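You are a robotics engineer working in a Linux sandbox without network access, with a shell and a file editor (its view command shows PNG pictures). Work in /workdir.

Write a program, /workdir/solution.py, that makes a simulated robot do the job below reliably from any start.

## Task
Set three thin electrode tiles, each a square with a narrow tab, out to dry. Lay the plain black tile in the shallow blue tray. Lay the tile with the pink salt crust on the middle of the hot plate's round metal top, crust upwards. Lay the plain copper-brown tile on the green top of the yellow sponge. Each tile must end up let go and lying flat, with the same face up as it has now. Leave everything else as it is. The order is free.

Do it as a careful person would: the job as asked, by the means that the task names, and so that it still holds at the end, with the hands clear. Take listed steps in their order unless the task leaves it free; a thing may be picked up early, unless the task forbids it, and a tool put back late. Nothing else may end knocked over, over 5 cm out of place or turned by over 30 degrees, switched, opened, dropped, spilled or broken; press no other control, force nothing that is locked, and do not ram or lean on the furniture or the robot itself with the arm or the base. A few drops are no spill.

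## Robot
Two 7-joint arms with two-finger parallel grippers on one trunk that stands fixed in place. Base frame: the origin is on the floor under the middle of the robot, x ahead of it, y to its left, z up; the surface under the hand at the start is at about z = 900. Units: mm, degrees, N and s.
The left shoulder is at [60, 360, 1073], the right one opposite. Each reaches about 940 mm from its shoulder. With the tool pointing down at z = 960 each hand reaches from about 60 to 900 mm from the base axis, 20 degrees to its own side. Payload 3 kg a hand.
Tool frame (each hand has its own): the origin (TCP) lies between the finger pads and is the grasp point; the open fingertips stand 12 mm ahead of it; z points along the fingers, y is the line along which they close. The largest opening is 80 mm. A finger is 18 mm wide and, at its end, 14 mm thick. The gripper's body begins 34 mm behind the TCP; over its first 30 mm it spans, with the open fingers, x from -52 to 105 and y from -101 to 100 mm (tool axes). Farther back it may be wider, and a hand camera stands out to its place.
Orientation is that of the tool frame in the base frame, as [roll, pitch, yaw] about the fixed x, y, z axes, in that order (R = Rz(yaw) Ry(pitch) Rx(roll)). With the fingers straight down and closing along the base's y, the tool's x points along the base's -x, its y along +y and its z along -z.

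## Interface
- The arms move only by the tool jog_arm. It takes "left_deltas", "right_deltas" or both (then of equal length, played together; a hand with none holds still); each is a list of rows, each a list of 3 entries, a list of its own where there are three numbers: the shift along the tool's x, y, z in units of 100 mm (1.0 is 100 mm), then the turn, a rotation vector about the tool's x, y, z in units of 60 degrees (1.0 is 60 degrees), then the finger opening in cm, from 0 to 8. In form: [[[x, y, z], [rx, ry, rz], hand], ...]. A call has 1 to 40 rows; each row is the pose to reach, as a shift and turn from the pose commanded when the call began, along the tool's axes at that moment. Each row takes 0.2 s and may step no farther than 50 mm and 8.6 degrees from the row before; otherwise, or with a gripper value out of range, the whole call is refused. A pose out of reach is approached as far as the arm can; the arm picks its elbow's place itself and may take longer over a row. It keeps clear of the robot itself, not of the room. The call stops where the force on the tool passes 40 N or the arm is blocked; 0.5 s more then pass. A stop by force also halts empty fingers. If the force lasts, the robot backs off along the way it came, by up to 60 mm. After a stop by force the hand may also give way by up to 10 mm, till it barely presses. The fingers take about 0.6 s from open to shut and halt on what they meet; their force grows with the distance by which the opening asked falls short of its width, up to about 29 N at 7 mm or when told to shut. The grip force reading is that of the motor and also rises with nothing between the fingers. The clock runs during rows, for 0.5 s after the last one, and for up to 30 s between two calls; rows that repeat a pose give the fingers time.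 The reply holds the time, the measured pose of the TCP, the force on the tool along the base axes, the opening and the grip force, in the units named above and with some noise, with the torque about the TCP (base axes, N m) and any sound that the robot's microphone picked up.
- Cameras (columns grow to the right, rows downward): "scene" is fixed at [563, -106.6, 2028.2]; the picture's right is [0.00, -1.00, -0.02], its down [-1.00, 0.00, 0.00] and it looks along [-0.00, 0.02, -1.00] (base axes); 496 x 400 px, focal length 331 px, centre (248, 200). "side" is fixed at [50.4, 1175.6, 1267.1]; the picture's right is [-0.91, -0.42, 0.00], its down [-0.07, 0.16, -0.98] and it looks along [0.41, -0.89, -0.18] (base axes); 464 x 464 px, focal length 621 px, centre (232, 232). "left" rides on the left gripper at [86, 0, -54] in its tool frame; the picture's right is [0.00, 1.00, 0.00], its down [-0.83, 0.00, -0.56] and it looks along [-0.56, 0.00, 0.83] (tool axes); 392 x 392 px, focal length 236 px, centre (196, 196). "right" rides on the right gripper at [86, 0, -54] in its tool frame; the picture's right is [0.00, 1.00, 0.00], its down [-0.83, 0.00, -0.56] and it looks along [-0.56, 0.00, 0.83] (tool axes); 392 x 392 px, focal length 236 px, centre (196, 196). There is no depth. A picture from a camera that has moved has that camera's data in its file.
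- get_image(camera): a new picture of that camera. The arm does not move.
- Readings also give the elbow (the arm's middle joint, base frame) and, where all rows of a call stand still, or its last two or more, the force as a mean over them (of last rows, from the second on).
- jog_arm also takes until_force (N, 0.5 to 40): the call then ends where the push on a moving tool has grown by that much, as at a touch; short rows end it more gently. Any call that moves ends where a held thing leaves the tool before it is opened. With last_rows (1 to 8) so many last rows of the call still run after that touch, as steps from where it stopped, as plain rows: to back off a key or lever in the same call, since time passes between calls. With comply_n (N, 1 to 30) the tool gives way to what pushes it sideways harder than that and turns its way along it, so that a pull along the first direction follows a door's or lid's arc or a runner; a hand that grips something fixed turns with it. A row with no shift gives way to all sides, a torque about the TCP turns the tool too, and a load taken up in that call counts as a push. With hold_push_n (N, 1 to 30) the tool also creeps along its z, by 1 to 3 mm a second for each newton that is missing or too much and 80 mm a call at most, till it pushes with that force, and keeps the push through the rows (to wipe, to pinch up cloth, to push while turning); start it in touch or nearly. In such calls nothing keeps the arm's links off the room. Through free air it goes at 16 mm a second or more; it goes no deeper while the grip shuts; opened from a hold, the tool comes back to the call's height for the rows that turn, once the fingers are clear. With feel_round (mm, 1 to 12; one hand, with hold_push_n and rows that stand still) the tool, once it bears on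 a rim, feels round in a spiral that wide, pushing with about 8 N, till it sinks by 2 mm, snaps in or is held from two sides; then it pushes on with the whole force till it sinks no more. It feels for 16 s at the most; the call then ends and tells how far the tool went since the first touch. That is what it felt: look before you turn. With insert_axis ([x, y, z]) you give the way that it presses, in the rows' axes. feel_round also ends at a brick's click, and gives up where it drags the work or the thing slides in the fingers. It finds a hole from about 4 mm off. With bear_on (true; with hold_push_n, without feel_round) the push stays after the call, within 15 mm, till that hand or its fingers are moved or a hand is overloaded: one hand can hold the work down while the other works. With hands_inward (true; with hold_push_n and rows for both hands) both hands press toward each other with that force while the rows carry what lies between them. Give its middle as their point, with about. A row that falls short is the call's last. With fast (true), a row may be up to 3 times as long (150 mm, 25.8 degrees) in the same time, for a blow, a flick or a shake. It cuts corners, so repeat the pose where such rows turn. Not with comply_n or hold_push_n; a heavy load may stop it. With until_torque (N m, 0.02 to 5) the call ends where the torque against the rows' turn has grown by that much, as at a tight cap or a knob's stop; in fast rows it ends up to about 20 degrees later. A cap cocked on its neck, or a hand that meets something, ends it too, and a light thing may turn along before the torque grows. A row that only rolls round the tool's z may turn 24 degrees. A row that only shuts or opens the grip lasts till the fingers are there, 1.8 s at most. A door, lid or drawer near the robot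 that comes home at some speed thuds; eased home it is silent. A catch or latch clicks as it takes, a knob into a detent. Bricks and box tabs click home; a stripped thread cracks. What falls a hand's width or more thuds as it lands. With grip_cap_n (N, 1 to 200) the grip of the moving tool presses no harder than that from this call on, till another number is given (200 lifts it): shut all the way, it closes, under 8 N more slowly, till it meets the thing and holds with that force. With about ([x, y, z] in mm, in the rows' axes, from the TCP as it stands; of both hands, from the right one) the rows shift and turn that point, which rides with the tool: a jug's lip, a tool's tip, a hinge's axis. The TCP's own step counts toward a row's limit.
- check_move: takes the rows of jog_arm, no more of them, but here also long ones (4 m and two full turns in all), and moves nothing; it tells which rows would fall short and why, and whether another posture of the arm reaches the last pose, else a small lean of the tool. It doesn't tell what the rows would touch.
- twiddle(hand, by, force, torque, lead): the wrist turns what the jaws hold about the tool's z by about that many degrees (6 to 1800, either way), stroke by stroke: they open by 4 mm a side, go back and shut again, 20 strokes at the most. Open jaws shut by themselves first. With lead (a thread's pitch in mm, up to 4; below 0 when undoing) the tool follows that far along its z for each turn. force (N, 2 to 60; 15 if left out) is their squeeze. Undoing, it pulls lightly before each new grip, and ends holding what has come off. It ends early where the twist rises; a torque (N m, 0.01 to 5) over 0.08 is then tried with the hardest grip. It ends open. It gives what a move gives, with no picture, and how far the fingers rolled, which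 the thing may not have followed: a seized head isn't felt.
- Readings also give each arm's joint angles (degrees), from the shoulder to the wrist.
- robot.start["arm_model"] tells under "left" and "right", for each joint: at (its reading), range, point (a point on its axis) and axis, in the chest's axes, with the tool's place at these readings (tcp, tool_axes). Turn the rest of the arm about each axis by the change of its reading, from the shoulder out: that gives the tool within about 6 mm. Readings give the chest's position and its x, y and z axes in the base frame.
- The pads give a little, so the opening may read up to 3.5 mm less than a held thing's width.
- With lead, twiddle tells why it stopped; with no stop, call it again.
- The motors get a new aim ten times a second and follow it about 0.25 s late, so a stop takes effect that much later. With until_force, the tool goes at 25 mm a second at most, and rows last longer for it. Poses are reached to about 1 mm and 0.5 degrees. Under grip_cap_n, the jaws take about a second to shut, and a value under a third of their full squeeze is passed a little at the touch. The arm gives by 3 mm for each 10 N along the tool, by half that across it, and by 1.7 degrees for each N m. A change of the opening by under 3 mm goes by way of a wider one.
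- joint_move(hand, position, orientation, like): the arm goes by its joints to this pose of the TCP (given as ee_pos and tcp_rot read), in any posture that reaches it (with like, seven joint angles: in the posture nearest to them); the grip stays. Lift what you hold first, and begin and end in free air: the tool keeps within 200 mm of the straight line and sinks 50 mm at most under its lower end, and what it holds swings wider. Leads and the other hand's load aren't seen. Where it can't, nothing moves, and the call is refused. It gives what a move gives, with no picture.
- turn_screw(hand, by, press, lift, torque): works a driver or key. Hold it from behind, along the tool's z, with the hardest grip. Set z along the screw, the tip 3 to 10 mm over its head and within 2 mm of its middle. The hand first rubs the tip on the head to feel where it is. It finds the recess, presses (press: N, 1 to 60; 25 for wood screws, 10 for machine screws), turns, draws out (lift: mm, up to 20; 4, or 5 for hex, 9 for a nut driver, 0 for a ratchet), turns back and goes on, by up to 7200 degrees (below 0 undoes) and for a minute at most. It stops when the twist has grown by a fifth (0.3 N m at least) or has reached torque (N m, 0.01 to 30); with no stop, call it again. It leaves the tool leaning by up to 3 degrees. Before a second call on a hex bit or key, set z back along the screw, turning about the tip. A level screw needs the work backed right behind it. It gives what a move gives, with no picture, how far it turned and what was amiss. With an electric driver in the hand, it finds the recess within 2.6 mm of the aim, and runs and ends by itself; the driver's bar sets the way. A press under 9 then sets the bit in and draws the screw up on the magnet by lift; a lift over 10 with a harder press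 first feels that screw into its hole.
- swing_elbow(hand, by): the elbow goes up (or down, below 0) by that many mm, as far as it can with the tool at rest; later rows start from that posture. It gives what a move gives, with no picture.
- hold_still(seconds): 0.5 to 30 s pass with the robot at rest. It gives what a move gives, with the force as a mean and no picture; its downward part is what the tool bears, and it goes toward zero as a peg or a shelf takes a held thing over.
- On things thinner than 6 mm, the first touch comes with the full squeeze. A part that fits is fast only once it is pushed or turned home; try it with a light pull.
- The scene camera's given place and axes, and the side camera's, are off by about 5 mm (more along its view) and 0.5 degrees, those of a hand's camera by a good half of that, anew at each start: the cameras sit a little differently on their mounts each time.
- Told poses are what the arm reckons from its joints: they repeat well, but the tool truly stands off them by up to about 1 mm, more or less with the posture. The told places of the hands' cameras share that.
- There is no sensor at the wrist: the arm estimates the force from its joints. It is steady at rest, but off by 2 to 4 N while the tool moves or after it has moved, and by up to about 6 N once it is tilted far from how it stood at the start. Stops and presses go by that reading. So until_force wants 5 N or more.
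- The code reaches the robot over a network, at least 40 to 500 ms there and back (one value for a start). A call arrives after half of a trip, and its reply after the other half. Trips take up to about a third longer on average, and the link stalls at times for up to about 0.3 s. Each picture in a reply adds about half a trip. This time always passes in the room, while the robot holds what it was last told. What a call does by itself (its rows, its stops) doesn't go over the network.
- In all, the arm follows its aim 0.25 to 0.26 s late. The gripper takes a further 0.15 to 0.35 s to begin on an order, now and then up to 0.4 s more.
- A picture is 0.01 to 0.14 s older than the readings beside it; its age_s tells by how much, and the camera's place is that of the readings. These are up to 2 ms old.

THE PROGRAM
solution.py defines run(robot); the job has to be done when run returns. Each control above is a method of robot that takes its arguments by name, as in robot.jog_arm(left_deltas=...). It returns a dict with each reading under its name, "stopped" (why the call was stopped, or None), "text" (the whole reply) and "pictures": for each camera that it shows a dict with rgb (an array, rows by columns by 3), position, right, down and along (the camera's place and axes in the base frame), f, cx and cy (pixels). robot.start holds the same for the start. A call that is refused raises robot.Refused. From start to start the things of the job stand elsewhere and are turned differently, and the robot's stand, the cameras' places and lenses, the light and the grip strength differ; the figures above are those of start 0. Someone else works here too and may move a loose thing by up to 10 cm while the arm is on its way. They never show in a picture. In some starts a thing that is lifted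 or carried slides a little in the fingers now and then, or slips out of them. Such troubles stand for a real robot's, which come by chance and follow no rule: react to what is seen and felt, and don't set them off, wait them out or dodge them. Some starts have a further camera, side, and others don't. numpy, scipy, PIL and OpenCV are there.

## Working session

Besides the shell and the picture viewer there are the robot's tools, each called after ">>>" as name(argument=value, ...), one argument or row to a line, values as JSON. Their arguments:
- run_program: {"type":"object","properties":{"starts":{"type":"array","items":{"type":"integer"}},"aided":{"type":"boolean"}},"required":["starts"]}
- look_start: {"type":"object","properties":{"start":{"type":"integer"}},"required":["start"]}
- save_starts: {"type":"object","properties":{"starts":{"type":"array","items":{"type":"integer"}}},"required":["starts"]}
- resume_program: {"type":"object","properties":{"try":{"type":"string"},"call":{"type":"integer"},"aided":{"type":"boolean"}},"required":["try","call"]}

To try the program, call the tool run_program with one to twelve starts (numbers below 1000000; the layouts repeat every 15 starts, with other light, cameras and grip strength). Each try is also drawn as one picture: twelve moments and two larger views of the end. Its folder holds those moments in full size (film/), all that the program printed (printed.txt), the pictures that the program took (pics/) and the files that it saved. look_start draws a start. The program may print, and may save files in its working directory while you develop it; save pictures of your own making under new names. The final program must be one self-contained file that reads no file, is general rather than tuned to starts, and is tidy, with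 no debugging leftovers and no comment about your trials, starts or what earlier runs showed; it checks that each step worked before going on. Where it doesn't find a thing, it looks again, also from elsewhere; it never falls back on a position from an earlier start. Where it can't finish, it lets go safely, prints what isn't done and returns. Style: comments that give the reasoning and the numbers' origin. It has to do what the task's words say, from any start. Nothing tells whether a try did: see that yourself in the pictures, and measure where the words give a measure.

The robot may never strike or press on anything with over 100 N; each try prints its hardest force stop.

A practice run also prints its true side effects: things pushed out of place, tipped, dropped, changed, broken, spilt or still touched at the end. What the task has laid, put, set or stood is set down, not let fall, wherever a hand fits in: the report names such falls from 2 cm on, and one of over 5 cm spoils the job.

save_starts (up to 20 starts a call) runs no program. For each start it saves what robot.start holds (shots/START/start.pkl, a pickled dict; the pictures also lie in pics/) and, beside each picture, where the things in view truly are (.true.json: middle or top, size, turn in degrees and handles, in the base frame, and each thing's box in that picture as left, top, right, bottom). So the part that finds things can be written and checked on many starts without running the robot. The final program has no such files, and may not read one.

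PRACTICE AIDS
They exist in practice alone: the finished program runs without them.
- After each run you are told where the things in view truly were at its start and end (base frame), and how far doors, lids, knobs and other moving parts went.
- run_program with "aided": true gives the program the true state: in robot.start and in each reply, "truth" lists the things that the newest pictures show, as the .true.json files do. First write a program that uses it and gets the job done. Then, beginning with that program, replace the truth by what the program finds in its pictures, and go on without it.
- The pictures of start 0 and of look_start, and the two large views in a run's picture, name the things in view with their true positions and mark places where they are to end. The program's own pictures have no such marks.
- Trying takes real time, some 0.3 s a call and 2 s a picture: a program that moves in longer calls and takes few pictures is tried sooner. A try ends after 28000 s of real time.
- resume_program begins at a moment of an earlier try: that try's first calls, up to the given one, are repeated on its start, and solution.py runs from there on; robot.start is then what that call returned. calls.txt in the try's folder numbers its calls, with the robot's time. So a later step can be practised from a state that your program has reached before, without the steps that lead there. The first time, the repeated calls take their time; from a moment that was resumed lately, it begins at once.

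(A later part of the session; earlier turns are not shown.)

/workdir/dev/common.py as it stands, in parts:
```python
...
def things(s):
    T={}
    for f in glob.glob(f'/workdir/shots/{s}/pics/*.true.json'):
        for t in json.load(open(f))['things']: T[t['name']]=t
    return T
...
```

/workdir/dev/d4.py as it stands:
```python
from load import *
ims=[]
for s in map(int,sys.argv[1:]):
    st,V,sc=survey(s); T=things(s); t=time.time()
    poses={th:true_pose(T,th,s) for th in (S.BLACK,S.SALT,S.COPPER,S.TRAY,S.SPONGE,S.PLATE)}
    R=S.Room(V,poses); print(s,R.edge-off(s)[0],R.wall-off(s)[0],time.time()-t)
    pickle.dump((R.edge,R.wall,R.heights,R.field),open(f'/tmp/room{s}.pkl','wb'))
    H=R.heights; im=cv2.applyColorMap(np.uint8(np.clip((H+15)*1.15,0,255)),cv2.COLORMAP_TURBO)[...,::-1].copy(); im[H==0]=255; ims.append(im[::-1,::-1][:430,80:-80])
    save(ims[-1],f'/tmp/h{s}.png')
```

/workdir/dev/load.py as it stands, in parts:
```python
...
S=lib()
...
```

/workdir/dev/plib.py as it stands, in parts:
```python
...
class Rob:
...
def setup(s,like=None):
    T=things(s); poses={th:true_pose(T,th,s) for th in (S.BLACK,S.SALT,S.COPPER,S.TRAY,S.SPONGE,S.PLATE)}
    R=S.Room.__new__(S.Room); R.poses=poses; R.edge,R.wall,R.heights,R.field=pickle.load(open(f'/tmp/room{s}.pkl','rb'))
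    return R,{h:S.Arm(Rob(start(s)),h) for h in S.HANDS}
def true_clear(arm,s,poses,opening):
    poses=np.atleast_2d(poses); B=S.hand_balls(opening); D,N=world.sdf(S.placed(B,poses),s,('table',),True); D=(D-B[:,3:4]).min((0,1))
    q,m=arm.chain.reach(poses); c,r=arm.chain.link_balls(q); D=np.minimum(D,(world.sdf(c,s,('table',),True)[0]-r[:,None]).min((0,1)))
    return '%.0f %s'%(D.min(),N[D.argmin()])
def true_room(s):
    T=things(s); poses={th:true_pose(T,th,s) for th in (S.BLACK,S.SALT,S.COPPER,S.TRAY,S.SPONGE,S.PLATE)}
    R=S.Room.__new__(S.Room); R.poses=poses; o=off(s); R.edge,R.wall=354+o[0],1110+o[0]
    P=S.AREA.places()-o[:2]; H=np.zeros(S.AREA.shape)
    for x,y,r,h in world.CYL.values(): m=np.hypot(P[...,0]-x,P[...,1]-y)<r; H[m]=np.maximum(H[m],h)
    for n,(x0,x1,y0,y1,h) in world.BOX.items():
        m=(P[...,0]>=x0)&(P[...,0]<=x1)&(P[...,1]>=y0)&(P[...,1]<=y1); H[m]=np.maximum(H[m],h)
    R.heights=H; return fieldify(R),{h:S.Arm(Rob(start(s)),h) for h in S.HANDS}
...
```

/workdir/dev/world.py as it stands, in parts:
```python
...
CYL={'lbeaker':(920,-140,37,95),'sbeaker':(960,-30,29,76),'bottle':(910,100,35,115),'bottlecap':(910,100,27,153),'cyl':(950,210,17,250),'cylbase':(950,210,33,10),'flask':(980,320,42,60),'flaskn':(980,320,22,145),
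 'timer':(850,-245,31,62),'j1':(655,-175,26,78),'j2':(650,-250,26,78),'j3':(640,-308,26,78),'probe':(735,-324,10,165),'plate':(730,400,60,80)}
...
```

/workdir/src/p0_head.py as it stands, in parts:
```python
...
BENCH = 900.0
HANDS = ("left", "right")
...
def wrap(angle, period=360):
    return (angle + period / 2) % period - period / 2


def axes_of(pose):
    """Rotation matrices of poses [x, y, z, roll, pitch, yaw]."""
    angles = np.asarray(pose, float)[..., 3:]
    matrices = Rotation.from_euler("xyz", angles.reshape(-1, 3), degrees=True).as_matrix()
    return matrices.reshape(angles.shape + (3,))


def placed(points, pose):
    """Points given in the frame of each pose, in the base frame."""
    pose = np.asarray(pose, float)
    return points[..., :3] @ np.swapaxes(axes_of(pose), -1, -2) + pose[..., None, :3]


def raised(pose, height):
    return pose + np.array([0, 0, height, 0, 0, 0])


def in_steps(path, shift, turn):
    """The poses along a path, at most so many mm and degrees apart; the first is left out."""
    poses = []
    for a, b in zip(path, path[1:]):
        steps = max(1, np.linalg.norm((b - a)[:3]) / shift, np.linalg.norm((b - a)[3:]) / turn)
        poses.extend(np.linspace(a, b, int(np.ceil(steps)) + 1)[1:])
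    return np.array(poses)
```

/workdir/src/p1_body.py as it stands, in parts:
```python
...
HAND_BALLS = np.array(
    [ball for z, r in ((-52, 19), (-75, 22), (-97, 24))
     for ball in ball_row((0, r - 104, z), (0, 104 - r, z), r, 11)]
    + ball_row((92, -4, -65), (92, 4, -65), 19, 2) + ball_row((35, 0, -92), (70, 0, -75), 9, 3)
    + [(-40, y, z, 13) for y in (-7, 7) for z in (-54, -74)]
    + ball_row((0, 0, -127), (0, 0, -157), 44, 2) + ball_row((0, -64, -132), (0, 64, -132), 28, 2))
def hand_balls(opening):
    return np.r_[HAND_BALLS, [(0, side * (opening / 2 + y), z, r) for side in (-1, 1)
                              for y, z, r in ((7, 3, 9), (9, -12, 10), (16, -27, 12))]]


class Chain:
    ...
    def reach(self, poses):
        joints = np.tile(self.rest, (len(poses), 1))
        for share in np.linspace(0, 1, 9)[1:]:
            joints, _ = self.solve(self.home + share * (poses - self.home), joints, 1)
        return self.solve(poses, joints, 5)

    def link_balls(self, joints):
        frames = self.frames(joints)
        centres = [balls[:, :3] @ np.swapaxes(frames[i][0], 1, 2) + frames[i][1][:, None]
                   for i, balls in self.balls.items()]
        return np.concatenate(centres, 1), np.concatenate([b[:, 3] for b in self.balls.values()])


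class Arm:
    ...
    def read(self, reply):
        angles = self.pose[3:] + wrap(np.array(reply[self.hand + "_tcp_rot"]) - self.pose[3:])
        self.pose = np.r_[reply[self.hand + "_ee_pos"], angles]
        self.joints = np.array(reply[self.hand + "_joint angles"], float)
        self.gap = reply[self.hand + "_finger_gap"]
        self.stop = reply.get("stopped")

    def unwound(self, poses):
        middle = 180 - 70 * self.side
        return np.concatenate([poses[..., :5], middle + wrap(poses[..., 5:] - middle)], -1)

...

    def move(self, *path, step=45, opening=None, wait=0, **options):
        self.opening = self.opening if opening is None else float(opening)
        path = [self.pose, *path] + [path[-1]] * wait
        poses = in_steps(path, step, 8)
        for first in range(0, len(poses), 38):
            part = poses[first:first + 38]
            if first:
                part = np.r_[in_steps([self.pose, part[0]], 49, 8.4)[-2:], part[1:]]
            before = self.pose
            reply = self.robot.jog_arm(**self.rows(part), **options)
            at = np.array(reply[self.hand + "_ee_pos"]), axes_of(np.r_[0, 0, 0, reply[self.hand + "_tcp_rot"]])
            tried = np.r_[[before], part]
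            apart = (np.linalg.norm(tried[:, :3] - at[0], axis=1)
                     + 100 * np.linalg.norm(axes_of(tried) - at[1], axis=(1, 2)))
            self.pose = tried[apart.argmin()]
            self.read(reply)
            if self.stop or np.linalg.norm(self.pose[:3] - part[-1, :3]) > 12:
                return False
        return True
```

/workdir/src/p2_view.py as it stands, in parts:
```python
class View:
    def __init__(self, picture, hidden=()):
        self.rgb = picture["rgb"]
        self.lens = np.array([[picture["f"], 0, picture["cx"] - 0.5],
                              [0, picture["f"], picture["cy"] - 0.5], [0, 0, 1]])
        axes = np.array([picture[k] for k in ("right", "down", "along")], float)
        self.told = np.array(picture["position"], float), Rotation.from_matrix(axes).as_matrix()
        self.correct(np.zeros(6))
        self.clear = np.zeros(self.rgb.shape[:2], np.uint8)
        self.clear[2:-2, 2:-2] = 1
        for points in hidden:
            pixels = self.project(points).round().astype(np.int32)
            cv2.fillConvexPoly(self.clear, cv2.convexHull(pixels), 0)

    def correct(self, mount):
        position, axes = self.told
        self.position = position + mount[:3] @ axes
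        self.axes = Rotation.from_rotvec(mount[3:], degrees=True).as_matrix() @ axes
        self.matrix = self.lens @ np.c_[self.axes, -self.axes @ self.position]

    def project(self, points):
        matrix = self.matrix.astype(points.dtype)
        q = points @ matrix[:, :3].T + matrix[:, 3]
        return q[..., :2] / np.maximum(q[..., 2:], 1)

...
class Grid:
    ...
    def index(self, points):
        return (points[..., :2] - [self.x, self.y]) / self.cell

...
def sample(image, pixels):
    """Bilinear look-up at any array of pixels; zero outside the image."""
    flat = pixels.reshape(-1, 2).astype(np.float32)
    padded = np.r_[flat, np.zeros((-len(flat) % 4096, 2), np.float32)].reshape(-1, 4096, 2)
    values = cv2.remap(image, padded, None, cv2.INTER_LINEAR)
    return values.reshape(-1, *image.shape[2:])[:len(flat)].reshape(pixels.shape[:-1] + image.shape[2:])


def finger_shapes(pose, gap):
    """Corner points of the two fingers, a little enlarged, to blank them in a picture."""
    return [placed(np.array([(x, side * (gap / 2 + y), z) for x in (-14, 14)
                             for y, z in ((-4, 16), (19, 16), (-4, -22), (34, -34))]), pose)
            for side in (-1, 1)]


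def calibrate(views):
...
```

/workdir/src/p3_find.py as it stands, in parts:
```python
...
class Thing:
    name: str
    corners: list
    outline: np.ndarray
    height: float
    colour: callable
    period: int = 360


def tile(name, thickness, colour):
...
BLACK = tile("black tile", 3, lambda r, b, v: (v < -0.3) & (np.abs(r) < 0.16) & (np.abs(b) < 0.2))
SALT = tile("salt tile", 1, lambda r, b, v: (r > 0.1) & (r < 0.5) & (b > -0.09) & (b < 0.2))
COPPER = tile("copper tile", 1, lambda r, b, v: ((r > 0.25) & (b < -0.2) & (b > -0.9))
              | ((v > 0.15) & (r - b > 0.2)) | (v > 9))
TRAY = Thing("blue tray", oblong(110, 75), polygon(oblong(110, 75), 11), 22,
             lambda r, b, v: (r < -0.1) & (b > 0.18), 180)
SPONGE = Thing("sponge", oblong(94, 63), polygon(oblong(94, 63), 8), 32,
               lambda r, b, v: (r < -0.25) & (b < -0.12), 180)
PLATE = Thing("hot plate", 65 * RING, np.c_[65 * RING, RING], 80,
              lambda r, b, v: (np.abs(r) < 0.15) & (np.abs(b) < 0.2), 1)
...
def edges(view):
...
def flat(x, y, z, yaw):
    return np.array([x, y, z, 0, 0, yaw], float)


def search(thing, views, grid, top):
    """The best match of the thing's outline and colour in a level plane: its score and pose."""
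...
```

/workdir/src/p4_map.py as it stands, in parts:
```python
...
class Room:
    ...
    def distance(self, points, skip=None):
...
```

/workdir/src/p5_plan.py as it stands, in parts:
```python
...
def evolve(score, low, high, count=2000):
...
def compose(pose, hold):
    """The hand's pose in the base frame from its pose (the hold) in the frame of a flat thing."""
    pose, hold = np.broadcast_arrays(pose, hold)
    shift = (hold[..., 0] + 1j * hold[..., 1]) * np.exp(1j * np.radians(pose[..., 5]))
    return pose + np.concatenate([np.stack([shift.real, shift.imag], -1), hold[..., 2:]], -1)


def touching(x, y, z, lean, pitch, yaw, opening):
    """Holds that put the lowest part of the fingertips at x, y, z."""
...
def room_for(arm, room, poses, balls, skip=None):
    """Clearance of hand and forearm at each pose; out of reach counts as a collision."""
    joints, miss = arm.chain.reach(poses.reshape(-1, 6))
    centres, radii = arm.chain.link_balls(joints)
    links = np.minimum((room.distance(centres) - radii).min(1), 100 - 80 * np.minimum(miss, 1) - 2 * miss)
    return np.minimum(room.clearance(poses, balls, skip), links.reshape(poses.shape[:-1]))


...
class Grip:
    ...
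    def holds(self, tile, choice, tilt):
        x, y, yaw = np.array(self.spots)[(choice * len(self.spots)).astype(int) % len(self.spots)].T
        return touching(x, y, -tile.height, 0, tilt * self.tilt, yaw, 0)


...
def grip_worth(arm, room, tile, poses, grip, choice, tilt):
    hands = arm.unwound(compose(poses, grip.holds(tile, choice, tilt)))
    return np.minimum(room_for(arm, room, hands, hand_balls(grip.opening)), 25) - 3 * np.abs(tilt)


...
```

```bash
cd /workdir/dev; cat > d9.py <<'E'
from plib import *
C0=dict(world.CYL)
for s,skips in {'a':((1,[(),('lbeaker',),('sbeaker',)]),(6,[(),('sbeaker',),('bottle',),('sbeaker','lbeaker')])),'b':((14,[(),('sbeaker',),('bottle',),('bottle','sbeaker'),('cyl',)]),)}[sys.argv[1]]:
  for skip in skips:
    world.CYL.clear(); world.CYL.update({k:v for k,v in C0.items() if not k.startswith(skip)})
    R,A=true_room(s); p=R.poses[S.BLACK]; txt=''; a=A['left' if s==14 else 'right']
    for g in (S.BY_TAB_TILTED,S.BY_SIDES):
        b,v=S.evolve(lambda t:S.grip_worth(a,R,S.BLACK,p,g,*t.T),[0,-1],[1,1],800); hd=a.unwound(S.compose(p,g.holds(S.BLACK,*b)))
        txt+=' | %.0f (%s) p%.0f y%.0f'%(v,true_clear(a,s,hd,g.opening),hd[4],hd[5])
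    def hold(t): return a.unwound(S.compose(p,S.touching(t[:,0],t[:,1]*(t[:,0]<27),0,*t[:,2:].T,80)))
    b,v=S.evolve(lambda t:S.room_for(a,R,hold(t),S.hand_balls(80)),[-26,-26,-55,-55,0],[64,26,55,55,360],8000)
    print(s,skip,txt,'| press %.0f'%v,true_clear(a,s,hold(b[None]),80),b.round(),hold(b[None])[0,5].round())
E
python d9.py a > /tmp/o1 & python d9.py b >/tmp/o2; wait; cat /tmp/o1 /tmp/o2
```

```text
1 ()  | -38 (-37 pillar) p32 y254 | -17 (-17 pillar) p-42 y74 | press 24 21 pillar [-26. -11.  -4.  -3. 254.] 328.0
1 ('lbeaker',)  | -35 (-35 pillar) p-42 y74 | 20 (19 pillar) p24 y164 | press 47 46 pillar [-1. 13. 10.  7. 81.] 155.0
1 ('sbeaker',)  | -38 (-37 pillar) p32 y254 | -16 (-17 pillar) p-30 y344 | press 23 19 pillar [-26.  -5.  -3.  -3. 257.] 331.0
6 ()  | -587 (-45 cell) p40 y119 | -8 (-5 sbeaker) p-39 y389 | press 10 7 bottle [-26.  -6.  48.   6. 334.] 273.0
6 ('sbeaker',)  | -587 (-45 cell) p40 y119 | 5 (6 bottle) p23 y209 | press 33 33 bottlecap [ 11. -16.  15.  25. 248.] 187.0
6 ('bottle',)  | -587 (-45 cell) p40 y119 | -8 (-5 sbeaker) p-39 y389 | press 23 25 sbeaker [-26.  24.   4. -34.  96.] 395.0
6 ('sbeaker', 'lbeaker')  | -587 (-45 cell) p40 y119 | 5 (6 bottle) p23 y209 | press 39 39 bottlecap [  8. -26.   5.  19. 242.] 181.0
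14 ()  | -12 (-9 bottlecap) p11 y212 | -11 (-11 bottlecap) p-21 y32 | press 13 12 bottlecap [ 61.  17.  26.   1. 338.] 190.0
14 ('sbeaker',)  | -12 (-9 bottlecap) p11 y212 | -11 (-11 bottlecap) p-21 y32 | press 21 21 bottlecap [ 63.  15.  -3.  -5. 124.] -24.0
14 ('bottle',)  | 18 (19 wall) p-16 y32 | 18 (20 wall) p-33 y32 | press 45 44 cylbase [ 56.   1.   2.  -4. 200.] 52.0
14 ('bottle', 'sbeaker')  | 24 (41 cyl) p9 y212 | 23 (26 wall) p21 y212 | press 54 56 wall [ 57. -18.   0.   8. 301.] 153.0
14 ('cyl',)  | -12 (-9 bottlecap) p11 y212 | -11 (-11 bottlecap) p-21 y32 | press 14 13 bottlecap [ 26. -26. -45.  15. 192.] 44.0
```

```bash
cd /workdir/src; cat > p5_plan.py <<'E'


CHANCE = np.random.default_rng(0)
HOVER = 30
CAMERA = np.array([86, 0, -54.0])


def evolve(score, low, high, count=800):
    low, high = np.array(low, float), np.array(high, float)
    trials = CHANCE.uniform(low, high, (count, len(low)))
    values = score(trials)
    for fade in 0.88 ** np.arange(20):
        best = np.argsort(-values)[:int(2 + count / 40 * fade ** 1.3)]
        trials, values = trials[best], values[best]
        shape = (len(best), int(8 / fade ** 0.7), len(low))
        steps = CHANCE.normal(0, 0.16 * fade, shape) * (CHANCE.random(shape) < max(0.3, 1.5 / len(low)))
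        children = np.clip(trials[:, None] + steps * (high - low), low, high)
        scores = score(children.reshape(-1, len(low))).reshape(shape[:2])
        better = scores.max(1) > values
        trials[better] = children[better, scores[better].argmax(1)]
        values = np.maximum(values, scores.max(1))
    return trials[values.argmax()], values.max()


def compose(pose, hold):
    """The hand's pose in the base frame from its pose (the hold) in the frame of a flat thing."""
    pose, hold = np.broadcast_arrays(pose, hold)
    shift = (hold[..., 0] + 1j * hold[..., 1]) * np.exp(1j * np.radians(pose[..., 5]))
    return pose + np.concatenate([np.stack([shift.real, shift.imag], -1), hold[..., 2:]], -1)


def held_at(hand, hold):
    """The reverse: where the flat thing is, given the hand's pose and the hold."""
    turned = flat(0, 0, 0, hand[5] - hold[5])
    return turned + flat(*(hand - compose(turned, hold))[:3], 0)


def hold_of(pose, hand):
    return compose(flat(0, 0, 0, -pose[5]), hand - flat(*pose[:3], 0))


def touching(x, y, z, lean, pitch, yaw, opening):
    """Holds that put the lowest part of the fingertips at x, y, z."""
    hold = np.stack(np.broadcast_arrays(x, y, z, 180 + lean, pitch, yaw), -1).astype(float)
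    axes = axes_of(hold)
    across = -np.tanh(40 * axes[..., 2, :2]) * [9, opening / 2 + 14]
    tip = np.insert(across, 2, 12, -1)
    hold[..., :3] -= (axes @ tip[..., None])[..., 0]
    return hold


def room_for(arm, room, poses, balls, skip=None):
    """Clearance of hand and forearm at each pose; out of reach counts as a collision."""
    joints, miss = arm.chain.reach(poses.reshape(-1, 6))
    centres, radii = arm.chain.link_balls(joints)
    links = np.minimum((room.distance(centres) - radii).min(1), 100 - 80 * np.minimum(miss, 1) - 2 * miss)
    return np.minimum(room.clearance(poses, balls, skip), links.reshape(poses.shape[:-1]))


def room_over(arm, room, poses, balls, skip=None):
    """The same for poses that the hand comes down to, so with reach to spare above them."""
    return room_for(arm, room, np.stack([poses, raised(poses, HOVER + 15)]), balls, skip).min(0).clip(max=25)


def routes(arm, room, goal, balls, margin):
    """Paths to the goal, the best first: curves over the bench, lifted over what stands there."""
    def clearance(poses):
        return np.minimum(room.clearance(poses, balls), (placed(balls, poses)[..., 2] - balls[:, 3]).min(-1) - BENCH)

    start = arm.pose
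    span = np.linalg.norm((goal - start) * [1, 1, 0, 2, 2, 2])
    share = np.linspace(0, 1, int(span / 22) + 3)
    bends = CHANCE.normal(0, span / 4, (24, 1, 6)) * [1, 1, 0, 0, 0, 0]
    bends[:3] = 0
    paths = start + np.outer(share, goal - start) + (4 * share * (1 - share))[:, None] * bends
    ends = clearance(np.array([start, goal]))
    ramp = np.minimum(ends[0] + 0.4 * span * share, ends[1] + 0.4 * span * (1 - share))
    wanted = np.minimum(ramp, np.resize([margin, 0.6 * margin, 10], (len(paths), 1))) - 1
    lifts = np.zeros(wanted.shape)
    low = np.ones(wanted.shape, bool)
    while low.any():
        low[low] = clearance(paths[low] + lifts[low, None] * np.eye(6)[2]) < wanted[low]
        low &= lifts < 280
        lifts += 6 * low
    paths[:, 1:-1, 2] += ndimage.maximum_filter1d(lifts, 3)[:, 1:-1]
    middles = (paths[:, 1:] + paths[:, :-1]) / 2
    free = np.minimum(room_for(arm, room, paths[:, 1:], balls), room.clearance(middles, balls)).clip(max=margin)
    length = np.linalg.norm(np.diff(paths[..., :3], axis=1), axis=-1).sum(1)
    worth = free.min(1) + free.mean(1) - length / 40 - paths[..., 2].mean(1) * 4 / margin
    return [paths[i, 1:] for i in np.argsort(-worth) if free[i].min() > min(5, ends.min() - 3)]


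def viewpoints(arm, room, target, count, distances, balls):
    """Free poses that show the target to the hand's camera, from places far apart."""
    poses = arm.unwound(CHANCE.uniform([0, 0, 0, 160, -40, 0], [0, 0, 0, 200, 15, 360], (500, 6)))
    sights = CAMERA + np.outer(CHANCE.uniform(*distances, len(poses)), [-0.45, 0, 0.89])
    poses[:, :3] = target[:3] - (axes_of(poses) @ sights[..., None])[..., 0]
    poses = poses[room_for(arm, room, poses, balls) > 30]
    eyes = placed(CAMERA[None], poses)[:, 0]
    effort = np.linalg.norm((poses - arm.pose) * [1, 1, 1, 3, 3, 3], axis=1)
    apart, chosen = np.full(len(poses), 999.0), []
    for _ in range(min(count, len(poses))):
        chosen.append(np.argmax(apart - 0.15 * effort))
        apart = np.minimum(apart, np.linalg.norm(eyes - eyes[chosen[-1]], axis=1))
    return poses[sorted(chosen, key=effort.__getitem__)]


@dataclass
class Grip:
    spots: list      # x, y on the tile and the hand's yaw
    width: float
    opening: float
    tilt: float = 0
    depth: float = 0

    def holds(self, tile, choice, tilt):
        x, y, yaw = np.array(self.spots)[(choice * len(self.spots)).astype(int) % len(self.spots)].T
        return touching(x, y, -tile.height - self.depth, 0, tilt * self.tilt, yaw, 0)

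    def worth(self, arm, room, tile, poses, choice, tilt):
        hands = arm.unwound(compose(poses, self.holds(tile, choice, tilt)))
        return room_over(arm, room, hands, hand_balls(self.opening)) - np.abs(tilt) * self.tilt / 12

    def best(self, arm, room, tile):
        choice, worth = evolve(lambda t: self.worth(arm, room, tile, room.poses[tile], *t.T), [0, -1], [1, 1], 300)
        return worth, self.holds(tile, *choice)


BY_TAB = Grip([(52, 0, 180)], 10, 26)
OVER_EDGE = Grip([(56, 0, 180)], 10, 26, depth=6)
BY_SIDES = Grip(list(product((-16, 0, 16), [0], (0, 180))) + list(product([0], (-19, 19), (90, 270))), 62, 80, 42)


@dataclass
class Slide:
    worth: float
    arm: Arm
    track: np.ndarray
    hold: np.ndarray
    opening: float


def plan_slide(arm, room, thing, low, high, worth, ignore=(), opening=30, lean=0):
    start, floor = room.poses[thing], room.floor(thing, *ignore)
    share = np.linspace(0, 1, 13)[:, None]
    balls, skip = hand_balls(opening), TRAY if TRAY in (thing, *ignore) else None

    def unpack(trials):
        goal = start + np.insert(trials[:, :3], [2, 2, 2], 0, 1)
        bend = np.pad(trials[:, 3:5], ((0, 0), (0, 4)))
        track = start + share * (goal - start)[:, None] + 4 * share * (1 - share) * bend[:, None]
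        x, y, roll, pitch, yaw = trials[:, 5:10].T
        return track, touching(x, y, -thing.hollow, roll, pitch, yaw - start[5], opening)

    def score(trials):
        track, hold = unpack(trials)
        rim = sample(floor, AREA.index(placed(thing.outline[::2] * [1, 1, 0, 0], track))[..., ::-1]).min(2)
        rim += np.maximum(0, 10 - rim[:, :1]) * (1 - share.T) ** 4
        length = np.linalg.norm(np.diff(track[..., :2], axis=1), axis=-1).sum(1)
        hands = compose(track, hold[:, None])
        terms = np.c_[rim.min(1) + 4, 3 * (track[:, 1:, 0].min(1) - room.edge - 14),
                      worth(track[:, -1], *trials[:, 10:].T), room.clearance(hands, balls, skip).min(1),
                      room_over(arm, room, hands[:, ::12], balls, skip)].clip(max=25)
        effort = length / 100 + np.abs(trials[:, 2]) / 100 + np.abs(trials[:, 7:9]).sum(1) / 25
        return 0.9 * terms.min(1) + 0.1 * terms.mean(1) - effort + 3

    middle = 180 - 70 * arm.side
    limits = np.array([100, 100, 0, 0, 0, 0])
    best, value = evolve(score, [*low[:3], *-limits, middle - 160, *low[3:]],
                         [*high[:3], *limits, middle + 160, *high[3:]], 1500)
    track, hold = unpack(best[None])
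    return Slide(value, arm, track[0], hold[0], opening)
E
cat > p6_job.py <<'E'


class Stuck(Exception):
    """The step in hand cannot be finished."""


STATIONS = ([(300, y, -30, 0) for y in (450, 320, 190, 60)]
            + [(420, y, -25, turn) for y, turn in ((60, 70), (190, -70), (320, 70), (450, -70))]
            + [(540, y, -12, 0) for y in (450, 320, 190, 60)]
            + [(650, y, 0, -35) for y in (40, 170, 300, 430)]
            + [(650, y, -10, 35) for y in (370, 240, 110, -20)])
THINGS = (BLACK, SALT, COPPER, TRAY, SPONGE, PLATE)
TARGETS = {COPPER: SPONGE, SALT: PLATE, BLACK: TRAY}


def window(pose, half):
    return Grid(pose[0] - half, pose[1] - half, 2, (half, half))


def shift_between(a, b):
    return np.linalg.norm(a[:2] - b[:2]) + 0.7 * abs(wrap(a[5] - b[5]))


class Job:
    def __init__(self, robot):
        self.robot = robot
        self.arms = [Arm(robot, hand) for hand in HANDS]
        self.poses = {}
        self.room = None
        self.load = None          # the tile in the hand and the hold on it

    # Seeing

    def picture(self, arm):
        hidden = finger_shapes(arm.pose, arm.gap)
        return View(self.robot.get_image(camera=arm.hand)["pictures"][arm.hand], hidden)

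    def view(self, arm, through_load=False):
        view = self.picture(arm)
        view.prepare(arm.mount, arm.grey)
        return view

    def sweep(self):
        views = []
        for arm in self.arms:
            self.take_turn(arm)
            own = []
            for x, y, pitch, turn in STATIONS:
                arm.move(np.array([x, y * arm.side, BENCH + 250, 180, pitch, 180 + turn * arm.side]), wait=1, opening=80)
                own.append(self.picture(arm))
            arm.mount = calibrate(own)
            arm.grey = np.median(np.concatenate([v.rgb[v.clear > 0][::50] for v in own]), 0)
            for view in own:
                view.prepare(arm.mount, arm.grey)
            views += own
        return views

    def detect(self, thing, views, grid, top):
        score, pose = search(thing, views, grid, top)
        if score < 0.3:
            return False
        pose, share = refine(thing, views, pose)
        if share > 0.35:
            self.poses[thing] = pose
        return share > 0.35

    def survey(self):
        for _ in range(2):
            views = self.sweep()
            found = [self.detect(thing, views, AREA, BENCH + thing.height) for thing in THINGS]
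            if all(found):
                break
        self.room = Room(views, self.poses)

    def look(self, arm, thing):
        """One picture from where the hand is; true if it shows the thing, whose pose is then renewed."""
        view = self.view(arm)
        if self.load and self.load[0] is not thing:
            tile, hold = self.load
            view.hide(placed(1.12 * np.pad(tile.corners, ((0, 0), (0, 1))), held_at(arm.pose, hold)))
        pose, share = refine(thing, [view], self.poses[thing])
        if share > 0.6:
            self.poses[thing] = pose
            return True
        return False

    def locate(self, thing, top=None):
        """Look at the thing from a few sides, then farther round, then all over the bench."""
        top = top or BENCH + thing.height
        for count, distances, half in ((2, (170, 220), 150), (5, (220, 300), 250)):
            arm = self.arm_for(self.poses[thing])
            views = [self.view(arm) for pose in viewpoints(arm, self.room, self.poses[thing], count, distances, self.balls(80))
                     if self.travel(arm, pose, 80)]
            if views and self.detect(thing, views, window(self.poses[thing], half), top):
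                return
        if not self.detect(thing, self.sweep(), AREA, top):
            raise Stuck(f"the {thing.name} is not to be seen")

    # Moving

    def arm_for(self, pose):
        return self.arms[int(pose[1] < -20)]

    def balls(self, opening):
        if not self.load:
            return hand_balls(opening)
        tile, hold = self.load
        rim = (tile.outline[::4] * [1, 1, 0, 0])[:, :3]
        return np.r_[hand_balls(opening), np.pad((rim - hold[:3]) @ axes_of(hold), ((0, 0), (0, 1)), constant_values=2)]

    def park(self, arm):
        rest = np.array([330, 520 * arm.side, BENCH + 250, 180, 0, 180])
        if np.abs(arm.pose - rest).max() > 10 and not (self.room and self.go(arm, rest)):
            arm.move(raised(arm.pose, max(0, rest[2] - arm.pose[2])), rest)

    def take_turn(self, arm):
        self.park(self.arms[1 - self.arms.index(arm)])

    def go(self, arm, goal):
        for path in routes(arm, self.room, goal, self.balls(arm.gap), 15 if self.load else 50)[:6]:
            if arm.reaches(path):
                return arm.move(*path, step=25 if self.load else 45, wait=1)
        return False

    def travel(self, arm, goal, opening=None):
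        self.take_turn(arm)
        if opening is not None and opening != arm.opening:
            arm.move(arm.pose, opening=opening, grip_cap_n=200)
        return self.go(arm, goal)

    def lower(self, arm, goal, beyond=0):
        """Straight down to the goal, ending at a touch; gives how far above it the hand stopped."""
        arm.move(raised(goal, arm.pose[2] - goal[2]))
        for _ in range(2):
            last = [raised(goal, z) for z in np.arange(min(8, arm.pose[2] - goal[2] - 1), -beyond, -2)]
            arm.move(*last, raised(goal, -beyond), step=8, until_force=6)
            if not arm.stop or arm.pose[2] - goal[2] < 3:
                break
        return arm.pose[2] - goal[2]

    def rise(self, arm, height=HOVER):
        arm.move(raised(arm.pose, height), step=12, wait=1)

    def hover(self, arm, thing, hand_pose, opening):
        """Go over a thing and look; false if it is not where the move was planned for."""
        planned = self.poses[thing]
        if not self.travel(arm, raised(hand_pose, HOVER + thing.hollow), opening):
            return False
        if not self.look(arm, thing):
            self.locate(thing)
            return shift_between(planned, self.poses[thing]) < 6 and self.travel(arm, raised(hand_pose, HOVER + thing.hollow), opening)
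        return shift_between(planned, self.poses[thing]) < 6

    # Handling

    def slide(self, thing, plan):
        arm = plan.arm
        if not self.hover(arm, thing, compose(plan.track[0], plan.hold), plan.opening):
            return
        start = self.poses[thing].copy()
        start[5] = plan.track[0, 5] + wrap(start[5] - plan.track[0, 5])
        if abs(self.lower(arm, compose(start, plan.hold), 5)) < 4:
            track = in_steps(plan.track, 15, 5)
            for part in np.array_split(track, int(np.ceil(len(track) / 9))):
                hands = compose(part, plan.hold)
                hands[:, 2] = arm.pose[2]
                moved = arm.move(*hands, hold_push_n=10)
                self.poses[thing] = held_at(arm.pose, plan.hold) * [1, 1, 0, 1, 1, 1] + [0, 0, start[2], 0, 0, 0]
                if not (moved and self.look(arm, thing) and shift_between(part[-1], self.poses[thing]) < 8):
                    break
        self.rise(arm, HOVER + thing.hollow)
        if not self.look(arm, thing):
            self.locate(thing)

    def pick(self, arm, tile, grip, hold):
        if not self.hover(arm, tile, arm.unwound(compose(self.poses[tile], hold)), grip.opening):
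            return False
        goal = compose(self.poses[tile], hold)
        goal[5] = arm.pose[5] + wrap(goal[5] - arm.pose[5])
        if self.lower(arm, goal, 0 if grip.depth else 4) < 2.5:
            arm.move(arm.pose, opening=0, grip_cap_n=5, wait=6)
            arm.move(arm.pose, grip_cap_n=200, wait=2)
            if -5 < arm.gap - grip.width < 2:
                self.load = tile, hold_of(self.poses[tile], arm.pose)
                self.rise(arm, 16 + grip.depth)
                return self.holding(arm, grip)
            arm.move(arm.pose, opening=grip.opening)
        self.rise(arm)
        self.locate(tile)
        return False

    def holding(self, arm, grip):
        tile, hold = self.load
        self.poses[tile] = held_at(arm.pose, hold)
        if -5 < arm.gap - grip.width < 2:
            return True
        self.load = None
        self.rise(arm)
        self.locate(tile)
        return False

    def release(self, arm, grip):
        self.load = None
        arm.move(arm.pose, opening=grip.opening, wait=2)
        self.rise(arm, 40)

    def set_aside(self, arm, grip):
        """Put the tile in the hand down on a free patch, where its tab can be taken."""
        (tile, hold), room = self.load, self.room
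        floor, target = room.floor(tile), self.poses[TARGETS[tile]]

        def score(trials):
            spots = np.insert(trials, [2, 2, 2], [BENCH + tile.height, 0, 0], 1)
            hands = arm.unwound(compose(spots, hold))
            free = np.min([sample(floor, AREA.index(spots)[:, ::-1]).clip(max=100) - 75,
                           room_over(arm, room, hands, hand_balls(grip.opening)),
                           BY_TAB.worth(self.arm_for(target), room, tile, spots, 0 * trials[:, 0], 0)], 0)
            return (free - np.linalg.norm((hands - arm.pose) * [1, 1, 0, 0, 0, 1], axis=1) / 60
                    - np.linalg.norm((spots - target)[:, :2], axis=1) / 60)

        (x, y, yaw), _ = evolve(score, [room.edge + 75, -400, 0], [room.edge + 230, 400, 360])
        goal = arm.unwound(compose(flat(x, y, BENCH + tile.height, yaw), hold))
        arrived = self.travel(arm, raised(goal, 16))
        if self.holding(arm, grip):
            self.lower(arm, goal if arrived else raised(arm.pose, goal[2] - arm.pose[2]), 1)
            self.poses[tile] = held_at(arm.pose, hold)
            self.poses[tile][2] = BENCH + tile.height
            self.release(arm, grip)
            self.locate(tile)

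    def bed(self, tile, yaw):
        """The pose in which a tile is to lie on its target."""
        target = TARGETS[tile]
        pose = self.poses[target]
        yaw = pose[5] + np.round((yaw - pose[5]) / target.period) * target.period
        return compose(flat(*pose[:2], pose[2] - target.hollow + tile.height, yaw),
                       flat(-18.5 if target is TRAY else -10, 0, 0, 0))

    def lay(self, arm, grip):
        (tile, hold), target = self.load, TARGETS[self.load[0]]
        beds = np.array([self.bed(tile, yaw) for yaw in range(0, 360, 15)])
        hands = arm.unwound(compose(beds, hold))
        worth = room_over(arm, self.room, hands, HAND_BALLS, target) - np.abs(hands[:, 5] - arm.pose[5]) / 20
        yaw = beds[worth.argmax(), 5]
        above = 14 + target.hollow + grip.depth
        for _ in range(4):
            goal = arm.unwound(compose(self.bed(tile, yaw), self.load[1]))
            arrived = self.travel(arm, raised(goal, above))
            if not self.holding(arm, grip):
                return
            if arrived and self.look(arm, tile):
                self.load = tile, hold_of(self.poses[tile], arm.pose)
                if self.look(arm, target):
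                    goal = raised(arm.unwound(compose(self.bed(tile, yaw), self.load[1])), grip.depth)
                    if self.lower(arm, goal, 1) < 4:
                        self.poses[tile] = self.bed(tile, yaw)
                        return self.release(arm, grip)
                    self.rise(arm, above)
        self.set_aside(arm, grip)

    # The job

    def at_edge(self, tile):
        x, yaw = self.poses[tile][[0, 5]]
        return 15 < x - self.room.edge < 31 and abs(wrap(yaw - 180)) < 14

    def bring_to_edge(self, tile, carrier):
        room = self.room
        for _ in range(10):
            if self.at_edge(tile) and OVER_EDGE.best(carrier, room, tile)[0] > 5:
                return
            x, yaw = room.edge + 24 - self.poses[tile][0], wrap(180 - self.poses[tile][5])

            def plan(*ignore):
                return max((plan_slide(arm, room, tile, [x, -250, yaw - 4], [x, 250, yaw + 4],
                                       lambda goals: OVER_EDGE.worth(carrier, room, tile, goals, 0 * goals[:, 0], 0), ignore)
                            for arm in self.arms), key=lambda p: p.worth + 6 * (p.arm is carrier))

            best = plan()
            if best.worth < 8:
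                way = plan(TRAY)
                if way.worth > best.worth + 4:
                    self.clear_way(tile, way.track)
                    continue
            if best.worth < 2:
                break
            self.slide(tile, best)
        raise Stuck("it could not be slid to the bench's edge")

    def clear_way(self, tile, track):
        way = cKDTree(placed(tile.outline * [1, 1, 0, 0], track)[..., :2].reshape(-1, 2))
        self.tray_home = self.poses[TRAY] if self.tray_home is None else self.tray_home

        def off_the_way(goals):
            return way.query(placed(TRAY.outline[::3] * [1, 1, 0, 0], goals)[..., :2])[0].min(1) - 5

        self.slide_tray([-160, -160, -20], [160, 160, 20], off_the_way)

    def slide_tray(self, low, high, worth):
        plan = plan_slide(self.arm_for(self.poses[TRAY]), self.room, TRAY, low, high, worth)
        if plan.worth > 0:
            self.slide(TRAY, plan)

    def put_tray_back(self):
        for _ in range(3):
            if self.tray_home is not None and shift_between(self.tray_home, self.poses[TRAY]) > 8:
                way = (self.tray_home - self.poses[TRAY])[[0, 1, 5]]
                way[2] = wrap(way[2], 180)
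                self.slide_tray(way, way, lambda goals: np.full(len(goals), 25))
        self.tray_home = None

    def fetch(self, tile):
        """One attempt at taking a tile and laying it on its target."""
        carrier = self.arm_for(self.poses[TARGETS[tile]])
        grip = BY_TAB if tile is BLACK else OVER_EDGE
        if grip is OVER_EDGE:
            self.bring_to_edge(tile, carrier)
        worth, hold = grip.best(carrier, self.room, tile)
        if worth > 18 or grip is OVER_EDGE:
            if self.pick(carrier, tile, grip, hold):
                self.lay(carrier, grip)
            return
        (worth, hold), arm = max(((BY_SIDES.best(arm, self.room, tile), arm) for arm in self.arms), key=lambda o: o[0][0])
        if worth < 5:
            raise Stuck("there is no room for the hand round it")
        if self.pick(arm, tile, BY_SIDES, hold):
            self.set_aside(arm, BY_SIDES)

    def laid(self, tile):
        bed = self.bed(tile, self.poses[tile][5])
        return abs(self.poses[tile][2] - bed[2]) < 3 and np.linalg.norm(self.poses[tile][:2] - bed[:2]) < 12

    def work(self):
        self.tray_home = None
        self.survey()
        for tile in TARGETS:
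            try:
                for _ in range(8):
                    if not self.laid(tile):
                        self.fetch(tile)
            except Stuck as trouble:
                print(f"Not done: the {tile.name}; {trouble}.")
            self.put_tray_back()
        for arm in self.arms:
            self.park(arm)


def run(robot):
    Job(robot).work()
E
python - <<'E'
s=open('p2_view.py').read()
s=s.replace('''        for points in hidden:
            pixels = self.project(points).round().astype(np.int32)
            cv2.fillConvexPoly(self.clear, cv2.convexHull(pixels), 0)
''','''        for points in hidden:
            self.hide(points)

    def hide(self, points):
        cv2.fillConvexPoly(self.clear, cv2.convexHull(self.project(points).round().astype(np.int32)), 0)

    def prepare(self, mount, grey):
        self.correct(mount)
        self.grey, self.edges = grey, edges(self)
''')
open('p2_view.py','w').write(s)
s=open('p3_find.py').read()
s=s.replace("    period: int = 360\n","    period: int = 360\n    hollow: float = 0\n").replace("(b > 0.18), 180)","(b > 0.18), 180, 18)")
open('p3_find.py','w').write(s)
s=open('p1_body.py').read()
s=s.replace('''    def move(self''','''    def reaches(self, path):
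        rows = self.rows(path[::-int(np.ceil(len(path) / 40))][::-1])
        return "fall short" not in self.robot.check_move(**rows)["text"]

    def move(self''')
open('p1_body.py','w').write(s)
E
cat > t_debug.py <<'E'


import time as _t, pickle as _pk, traceback as _tb
_L = open('log.txt', 'w'); _D = [0]; _S = {'truth': {}, 'n': 0, 't': 0}; _P = []
np.set_printoptions(suppress=True, linewidth=200, precision=1)
_N = {'black tile': 'graphite electrode', 'salt tile': 'salt-crusted titanium electrode', 'copper tile': 'copper electrode', 'blue tray': 'parts tray', 'sponge': 'sponge'}
def _f(a):
    if isinstance(a, Thing): return a.name.split()[0]
    if isinstance(a, Arm): return a.hand[0]
    if isinstance(a, Grip): return 'grip%d/%d' % (a.width, a.depth)
    if isinstance(a, Slide): return 'slide(%s %.0f to %s hold %s)' % (a.arm.hand[0], a.worth, _f(a.track[-1]), _f(a.hold))
    if isinstance(a, np.ndarray): return '[' + ' '.join('%.0f' % v for v in a) + ']' if a.ndim == 1 else 'arr'
    if isinstance(a, float): return '%.2f' % a
    if isinstance(a, tuple): return '(' + ','.join(map(_f, a)) + ')'
    if isinstance(a, (list, Job, Room, Grid)) or callable(a): return ''
    return str(a)
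def _log(*a): print('%4.0f' % _S['t'], ' ' * _D[0], *a, file=_L, flush=True)
def _err(thing, pose):
    t = _S['truth'].get(_N.get(thing.name))
    if not t: return ''
    c = np.array(t['centre'], float); y = t.get('yaw', 0)
    if thing.height < 5: y -= 90; c[:2] -= 18.5 * np.array([np.cos(np.radians(y)), np.sin(np.radians(y))])
    return 'err %.1f %.1f %.1f z%.1f' % (pose[0] - c[0], pose[1] - c[1], wrap(pose[5] - y, 90 if thing is SPONGE else thing.period), c[2])
def _wrap(owner, name, head=True, extra=None):
    f = owner[name] if isinstance(owner, dict) else getattr(owner, name)
    def g(*a, **k):
        text = name + ' ' + ' '.join(filter(None, map(_f, a)))
        if head: _log(text)
        _D[0] += 1
        try: r = f(*a, **k)
        finally: _D[0] -= 1
        if not head or r is not None: _log(*(['='] if head else [text, '=']), _f(r), extra(a, r) if extra else '')
        return r
    if isinstance(owner, dict): owner[name] = g
    else: setattr(owner, name, g)
for _n in 'survey locate slide pick set_aside lay bring_to_edge clear_way put_tray_back fetch release verify close_look free_up'.split():
    if hasattr(Job, _n): _wrap(Job, _n)
_wrap(Job, 'go', False, lambda a, r: 'q4 %.0f' % a[1].joints[3])
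_wrap(Job, 'lower', False, lambda a, r: a[1].stop and 'touch')
_wrap(Job, 'holding', False, lambda a, r: a[1].gap)
_wrap(Grip, 'best', False); _wrap(globals(), 'search', False); _wrap(globals(), 'plan_slide', False)
_refine = refine
def refine(thing, views, pose, *a, **k):
    r = _refine(thing, views, pose, *a, **k); _log('refine', _f(thing), len(views), '#%d' % _S['n'], _f(r[0]), '%.2f' % r[1], _err(thing, r[0]))
    if len(views) < 9: _P.append((_S['n'], thing.name, [(v.rgb, v.matrix, v.clear, v.position, v.lens) for v in views], pose, r))
    return r
class _Robot:
    def __init__(s, r): s.r = r; s.start = r.start; s.Refused = r.Refused
    def __getattr__(s, n):
        def g(**k):
            r = getattr(s.r, n)(**k); _S['t'] = r.get('time_s', _S['t']); _S['n'] += n == 'get_image'
            tr = r.get('truth')
            if tr: _S['truth'].update({t['name']: t for t in (tr['things'] if isinstance(tr, dict) else tr)})
            if n == 'check_move' and 'fall short' in r['text']: _log('CHECK', r['text'][:160])
            if r.get('stopped') and 'as much as' not in r['stopped']: _log('STOP', r['stopped'][:90])
            return r
        return g
_Room = Room.__init__
def _room(self, views, poses):
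    _Room(self, views, poses); _pk.dump((self.edge, self.wall, self.heights.astype('f2'), {t.name: p for t, p in poses.items()}), open('room.pkl', 'wb'))
    _pk.dump([(v.rgb, v.lens, v.told, v.position, v.axes, v.matrix, np.packbits(v.clear), v.grey) for v in views], open('views.pkl', 'wb'))
Room.__init__ = _room
_run = run
def run(robot):
    try: _run(_Robot(robot))
    except Exception: _log(_tb.format_exc()); print(_tb.format_exc()[-300:])
    _pk.dump(_P, open('looks.pkl', 'wb'))
E
cd ../dev; cat > d10.py <<'E'
from plib import *
np.set_printoptions(suppress=True,linewidth=200,precision=0)
for s in map(int,sys.argv[1:]):
    R,A=setup(s)
    for tile,h in((S.COPPER,'right'),(S.SALT,'left')):
        a=A[h]; x,yaw=R.edge+24-R.poses[tile][0],S.wrap(180-R.poses[tile][5])
        for ig in ((),(S.TRAY,)):
            t=time.time(); p=S.plan_slide(a,R,tile,[x,-250,yaw-4],[x,250,yaw+4],lambda g:S.OVER_EDGE.worth(a,R,tile,g,0*g[:,0],0),ig+((S.COPPER,) if tile is S.SALT else ()))
            print(s,tile.name,len(ig),'%.0f'%p.worth,p.track[-1],S.compose(p.track[0],p.hold),'%.1fs'%(time.time()-t))
            if p.worth>8: break
    t=time.time(); goal=S.raised(S.compose(p.track[0],p.hold),30); r=S.routes(a,R,goal,S.hand_balls(30),50); print(len(r),r[0][::3,2],time.time()-t)
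    print([(h,round(S.BY_SIDES.best(a,R,S.BLACK)[0])) for h,a in A.items()], S.viewpoints(A['right'],R,R.poses[S.BLACK],3,(170,220),S.hand_balls(80)).tolist().__len__())
E
python d4.py 1 6 14 >/dev/null & python d4.py 0 11 7 > /dev/null; wait; python d10.py 1 6 14 > /tmp/o1 & python d10.py 0 11 7 >/tmp/o2; wait; cat /tmp/o1 /tmp/o2; python -c "
from common import *; T=things(5); print(list(T)); print(T['parts tray'])"
```

```text
1 copper tile 0 -250 [ 228.  -66.  901.    0.    0. -179.] [ 238. -193.  913.  180.    0.  410.] 2.9s
1 copper tile 1 -250 [ 228.  -63.  901.    0.    0. -176.] [ 238. -193.  913.  180.    0.  410.] 2.6s
1 salt tile 0 22 [ 228.   63.  901.    0.    0. -184.] [545.  84. 913. 180.   0. 112.] 2.7s
24 [1113. 1056. 1000.  943.] 0.027311325073242188
[('left', -188), ('right', -23)] 2
6 copper tile 0 -191 [ 228.  -71.  901.    0.    0. -184.] [ 283. -245.  913.  180.    0.   90.] 2.7s
6 copper tile 1 -189 [ 228.  -71.  901.    0.    0. -184.] [ 283. -245.  913.  180.    0.   90.] 2.6s
6 salt tile 0 20 [ 228. -250.  901.    0.    0. -176.] [545. -16. 913. 180.   0. 121.] 2.8s
24 [1145. 1090. 1035.  980.] 0.03476214408874512
[('left', -132), ('right', -24)] 0
14 copper tile 0 25 [ 228.  -45.  901.    0.    0. -176.] [370. -45. 913. 180.   0. 410.] 2.9s
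14 salt tile 0 6 [ 228.   55.  901.    0.    0. -184.] [545. 184. 913. 180.   0. 122.] 3.0s
14 salt tile 1 21 [ 228.   63.  901.    0.    0. -184.] [545. 184. 913. 180.   0. 100.] 3.1s
24 [1166. 1105. 1044.  983.] 0.028664827346801758
[('left', -15), ('right', -361)] 0
0 copper tile 0 27 [ 378.    6.  901.    0.    0. -176.] [385.   6. 913. 180.   0. 318.] 2.9s
0 salt tile 0 12 [ 378.  -68.  901.    0.    0. -183.] [695.  85. 913. 180.   0. 115.] 2.8s
24 [1123. 1081. 1040.  998.  957.] 0.03979992866516113
[('left', 9), ('right', 12)] 3
11 copper tile 0 25 [ 328. -133.  901.    0.    0.  176.] [ 477. -259.  913.  180.    0.  161.] 2.7s
11 salt tile 0 1 [ 328.  128.  901.    0.    0. -182.] [645. 134. 913. 180.   0.  50.] 2.7s
11 salt tile 1 20 [ 328.  125.  901.    0.    0. -182.] [645. 134. 913. 180.   0.  91.] 2.6s
24 [1183. 1123. 1063. 1003.  943.] 0.0315554141998291
[('left', 22), ('right', 24)] 3
7 copper tile 0 26 [ 328. -104.  901.    0.    0. -184.] [520.   0. 913. 180.   0. 155.] 2.8s
7 salt tile 0 7 [ 328. -116.  901.    0.    0. -178.] [645. 134. 913. 180.   0. 126.] 2.9s
7 salt tile 1 17 [ 328.  122.  901.    0.    0. -176.] [645. 134. 913. 180.   0. 126.] 2.9s
24 [1181. 1116. 1051.  986.] 0.05070829391479492
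[('left', 8), ('right', 10)] 3
['graphite electrode', 'parts tray', 'salt-crusted titanium electrode', 'hot plate', 'copper electrode', 'sponge', 'yellow screw cap', 'red screw cap', 'white screw cap', 'yellow buffer jar', 'red buffer jar', 'sample jar', 'thumb nut', 'meter probe', 'tube fitting']
{'name': 'parts tray', 'centre': [492.0, 287.0, 911.0], 'size': [110.0, 75.0, 22.0], 'yaw': -173.0, 'tilt': 0, 'foot_top_z': [900.0, 922.0], 'box': [181, 69, 249, 167]}
```

```bash
cd /workdir/dev; cat > d11.py <<'E'
from plib import *
np.set_printoptions(suppress=True,linewidth=200,precision=0)
a=S.Arm(Rob(start(1)),'right'); print(a.chain.limits.T, a.chain.home, a.chain.axes[0].round(2).tolist())
for yaw in (360,180):
  for x in (170,230,290,350):
    P=np.array([[x,y,912,180,0,yaw] for y in range(100,-451,-50)],float); q,m=a.chain.reach(P); print(yaw,x,m,q[6])
E
python d11.py
cd ../src; cat > t_reach.py <<'E'


def run(robot):
    L=open('log.txt','w'); np.set_printoptions(suppress=True,linewidth=200,precision=0)
    a=Arm(robot,'right'); b=Arm(robot,'left'); b.move(np.array([330,520,1150,180,0,180.]))
    def go(*p):
        p=np.array(p,float); c=robot.check_move(**a.rows(in_steps([a.pose,p],300,60)))['text'][:150]; ok=a.move(p,wait=1); print(p,ok,a.pose-p,a.joints,a.stop,c,file=L,flush=True)
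    go(400,-50,980,180,0,180)
    for x,y in((230,-50),(170,-50),(170,-150),(230,-200),(170,-250),(230,-300),(300,-300),(300,-50)): go(x,y,960,180,0,180)
    go(300,-50,960,180,0,360)
    for x,y in((230,-50),(170,-50),(170,50),(170,-150),(230,-200),(170,-250),(230,-300),(300,-300)): go(x,y,960,180,0,360)
    go(500,-100,1080,180,0,180)
    for x in (700,760,780,800,820): go(x,-30,1080,180,0,180)
E
cat p0*.py p1*.py t_reach.py > ../solution.py
```

```text
[[-161.  -96. -161.   48. -161.  -30. -206.]
 [ 161.   96.  161.  171.  161.  176.  116.]] [ 532. -234. 1147.  180.   -0.  180.] [0.0, 0.0, 1.0]
360 170 [  0.   0.   0.   0.  64. 174. 274. 229. 212. 218. 235. 245.] [  56.  -96.   -5.  171.   -5.   82. -123.]
360 230 [  0.   0.   0.   0.   5.  92. 181. 255. 249. 243. 243. 226.] [  48.  -57.  -10.  171.  -10.   50. -131.]
360 290 [  0.   0.   0.   0.   0.   3.  67. 122. 158. 168. 149. 107.] [  42.  -33.  -11.  171.  -10.   37. -139.]
360 350 [ 0.  0.  0.  0.  0.  0.  0.  3. 29. 37. 26.  0.] [  38.  -21.  -10.  168.   -7.   33. -146.]
180 170 [  0.   0.   0.   0.  44. 146. 259. 231. 208. 196. 202. 223.] [ 52. -96.  32. 171.  32.  82.  44.]
180 230 [  0.   0.   0.   0.   0.  78. 170. 253. 250. 241. 245. 269.] [ 32. -57.  23. 171.  25.  52.  29.]
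180 290 [  0.   0.   0.   0.   0.   0.  64. 124. 170. 191. 181. 144.] [ 22. -34.  19. 171.  17.  37.  24.]
180 350 [ 0.  0.  0.  0.  0.  0.  0.  5. 35. 48. 42. 18.] [ 16. -21.  16. 168.  10.  33.  22.]
```

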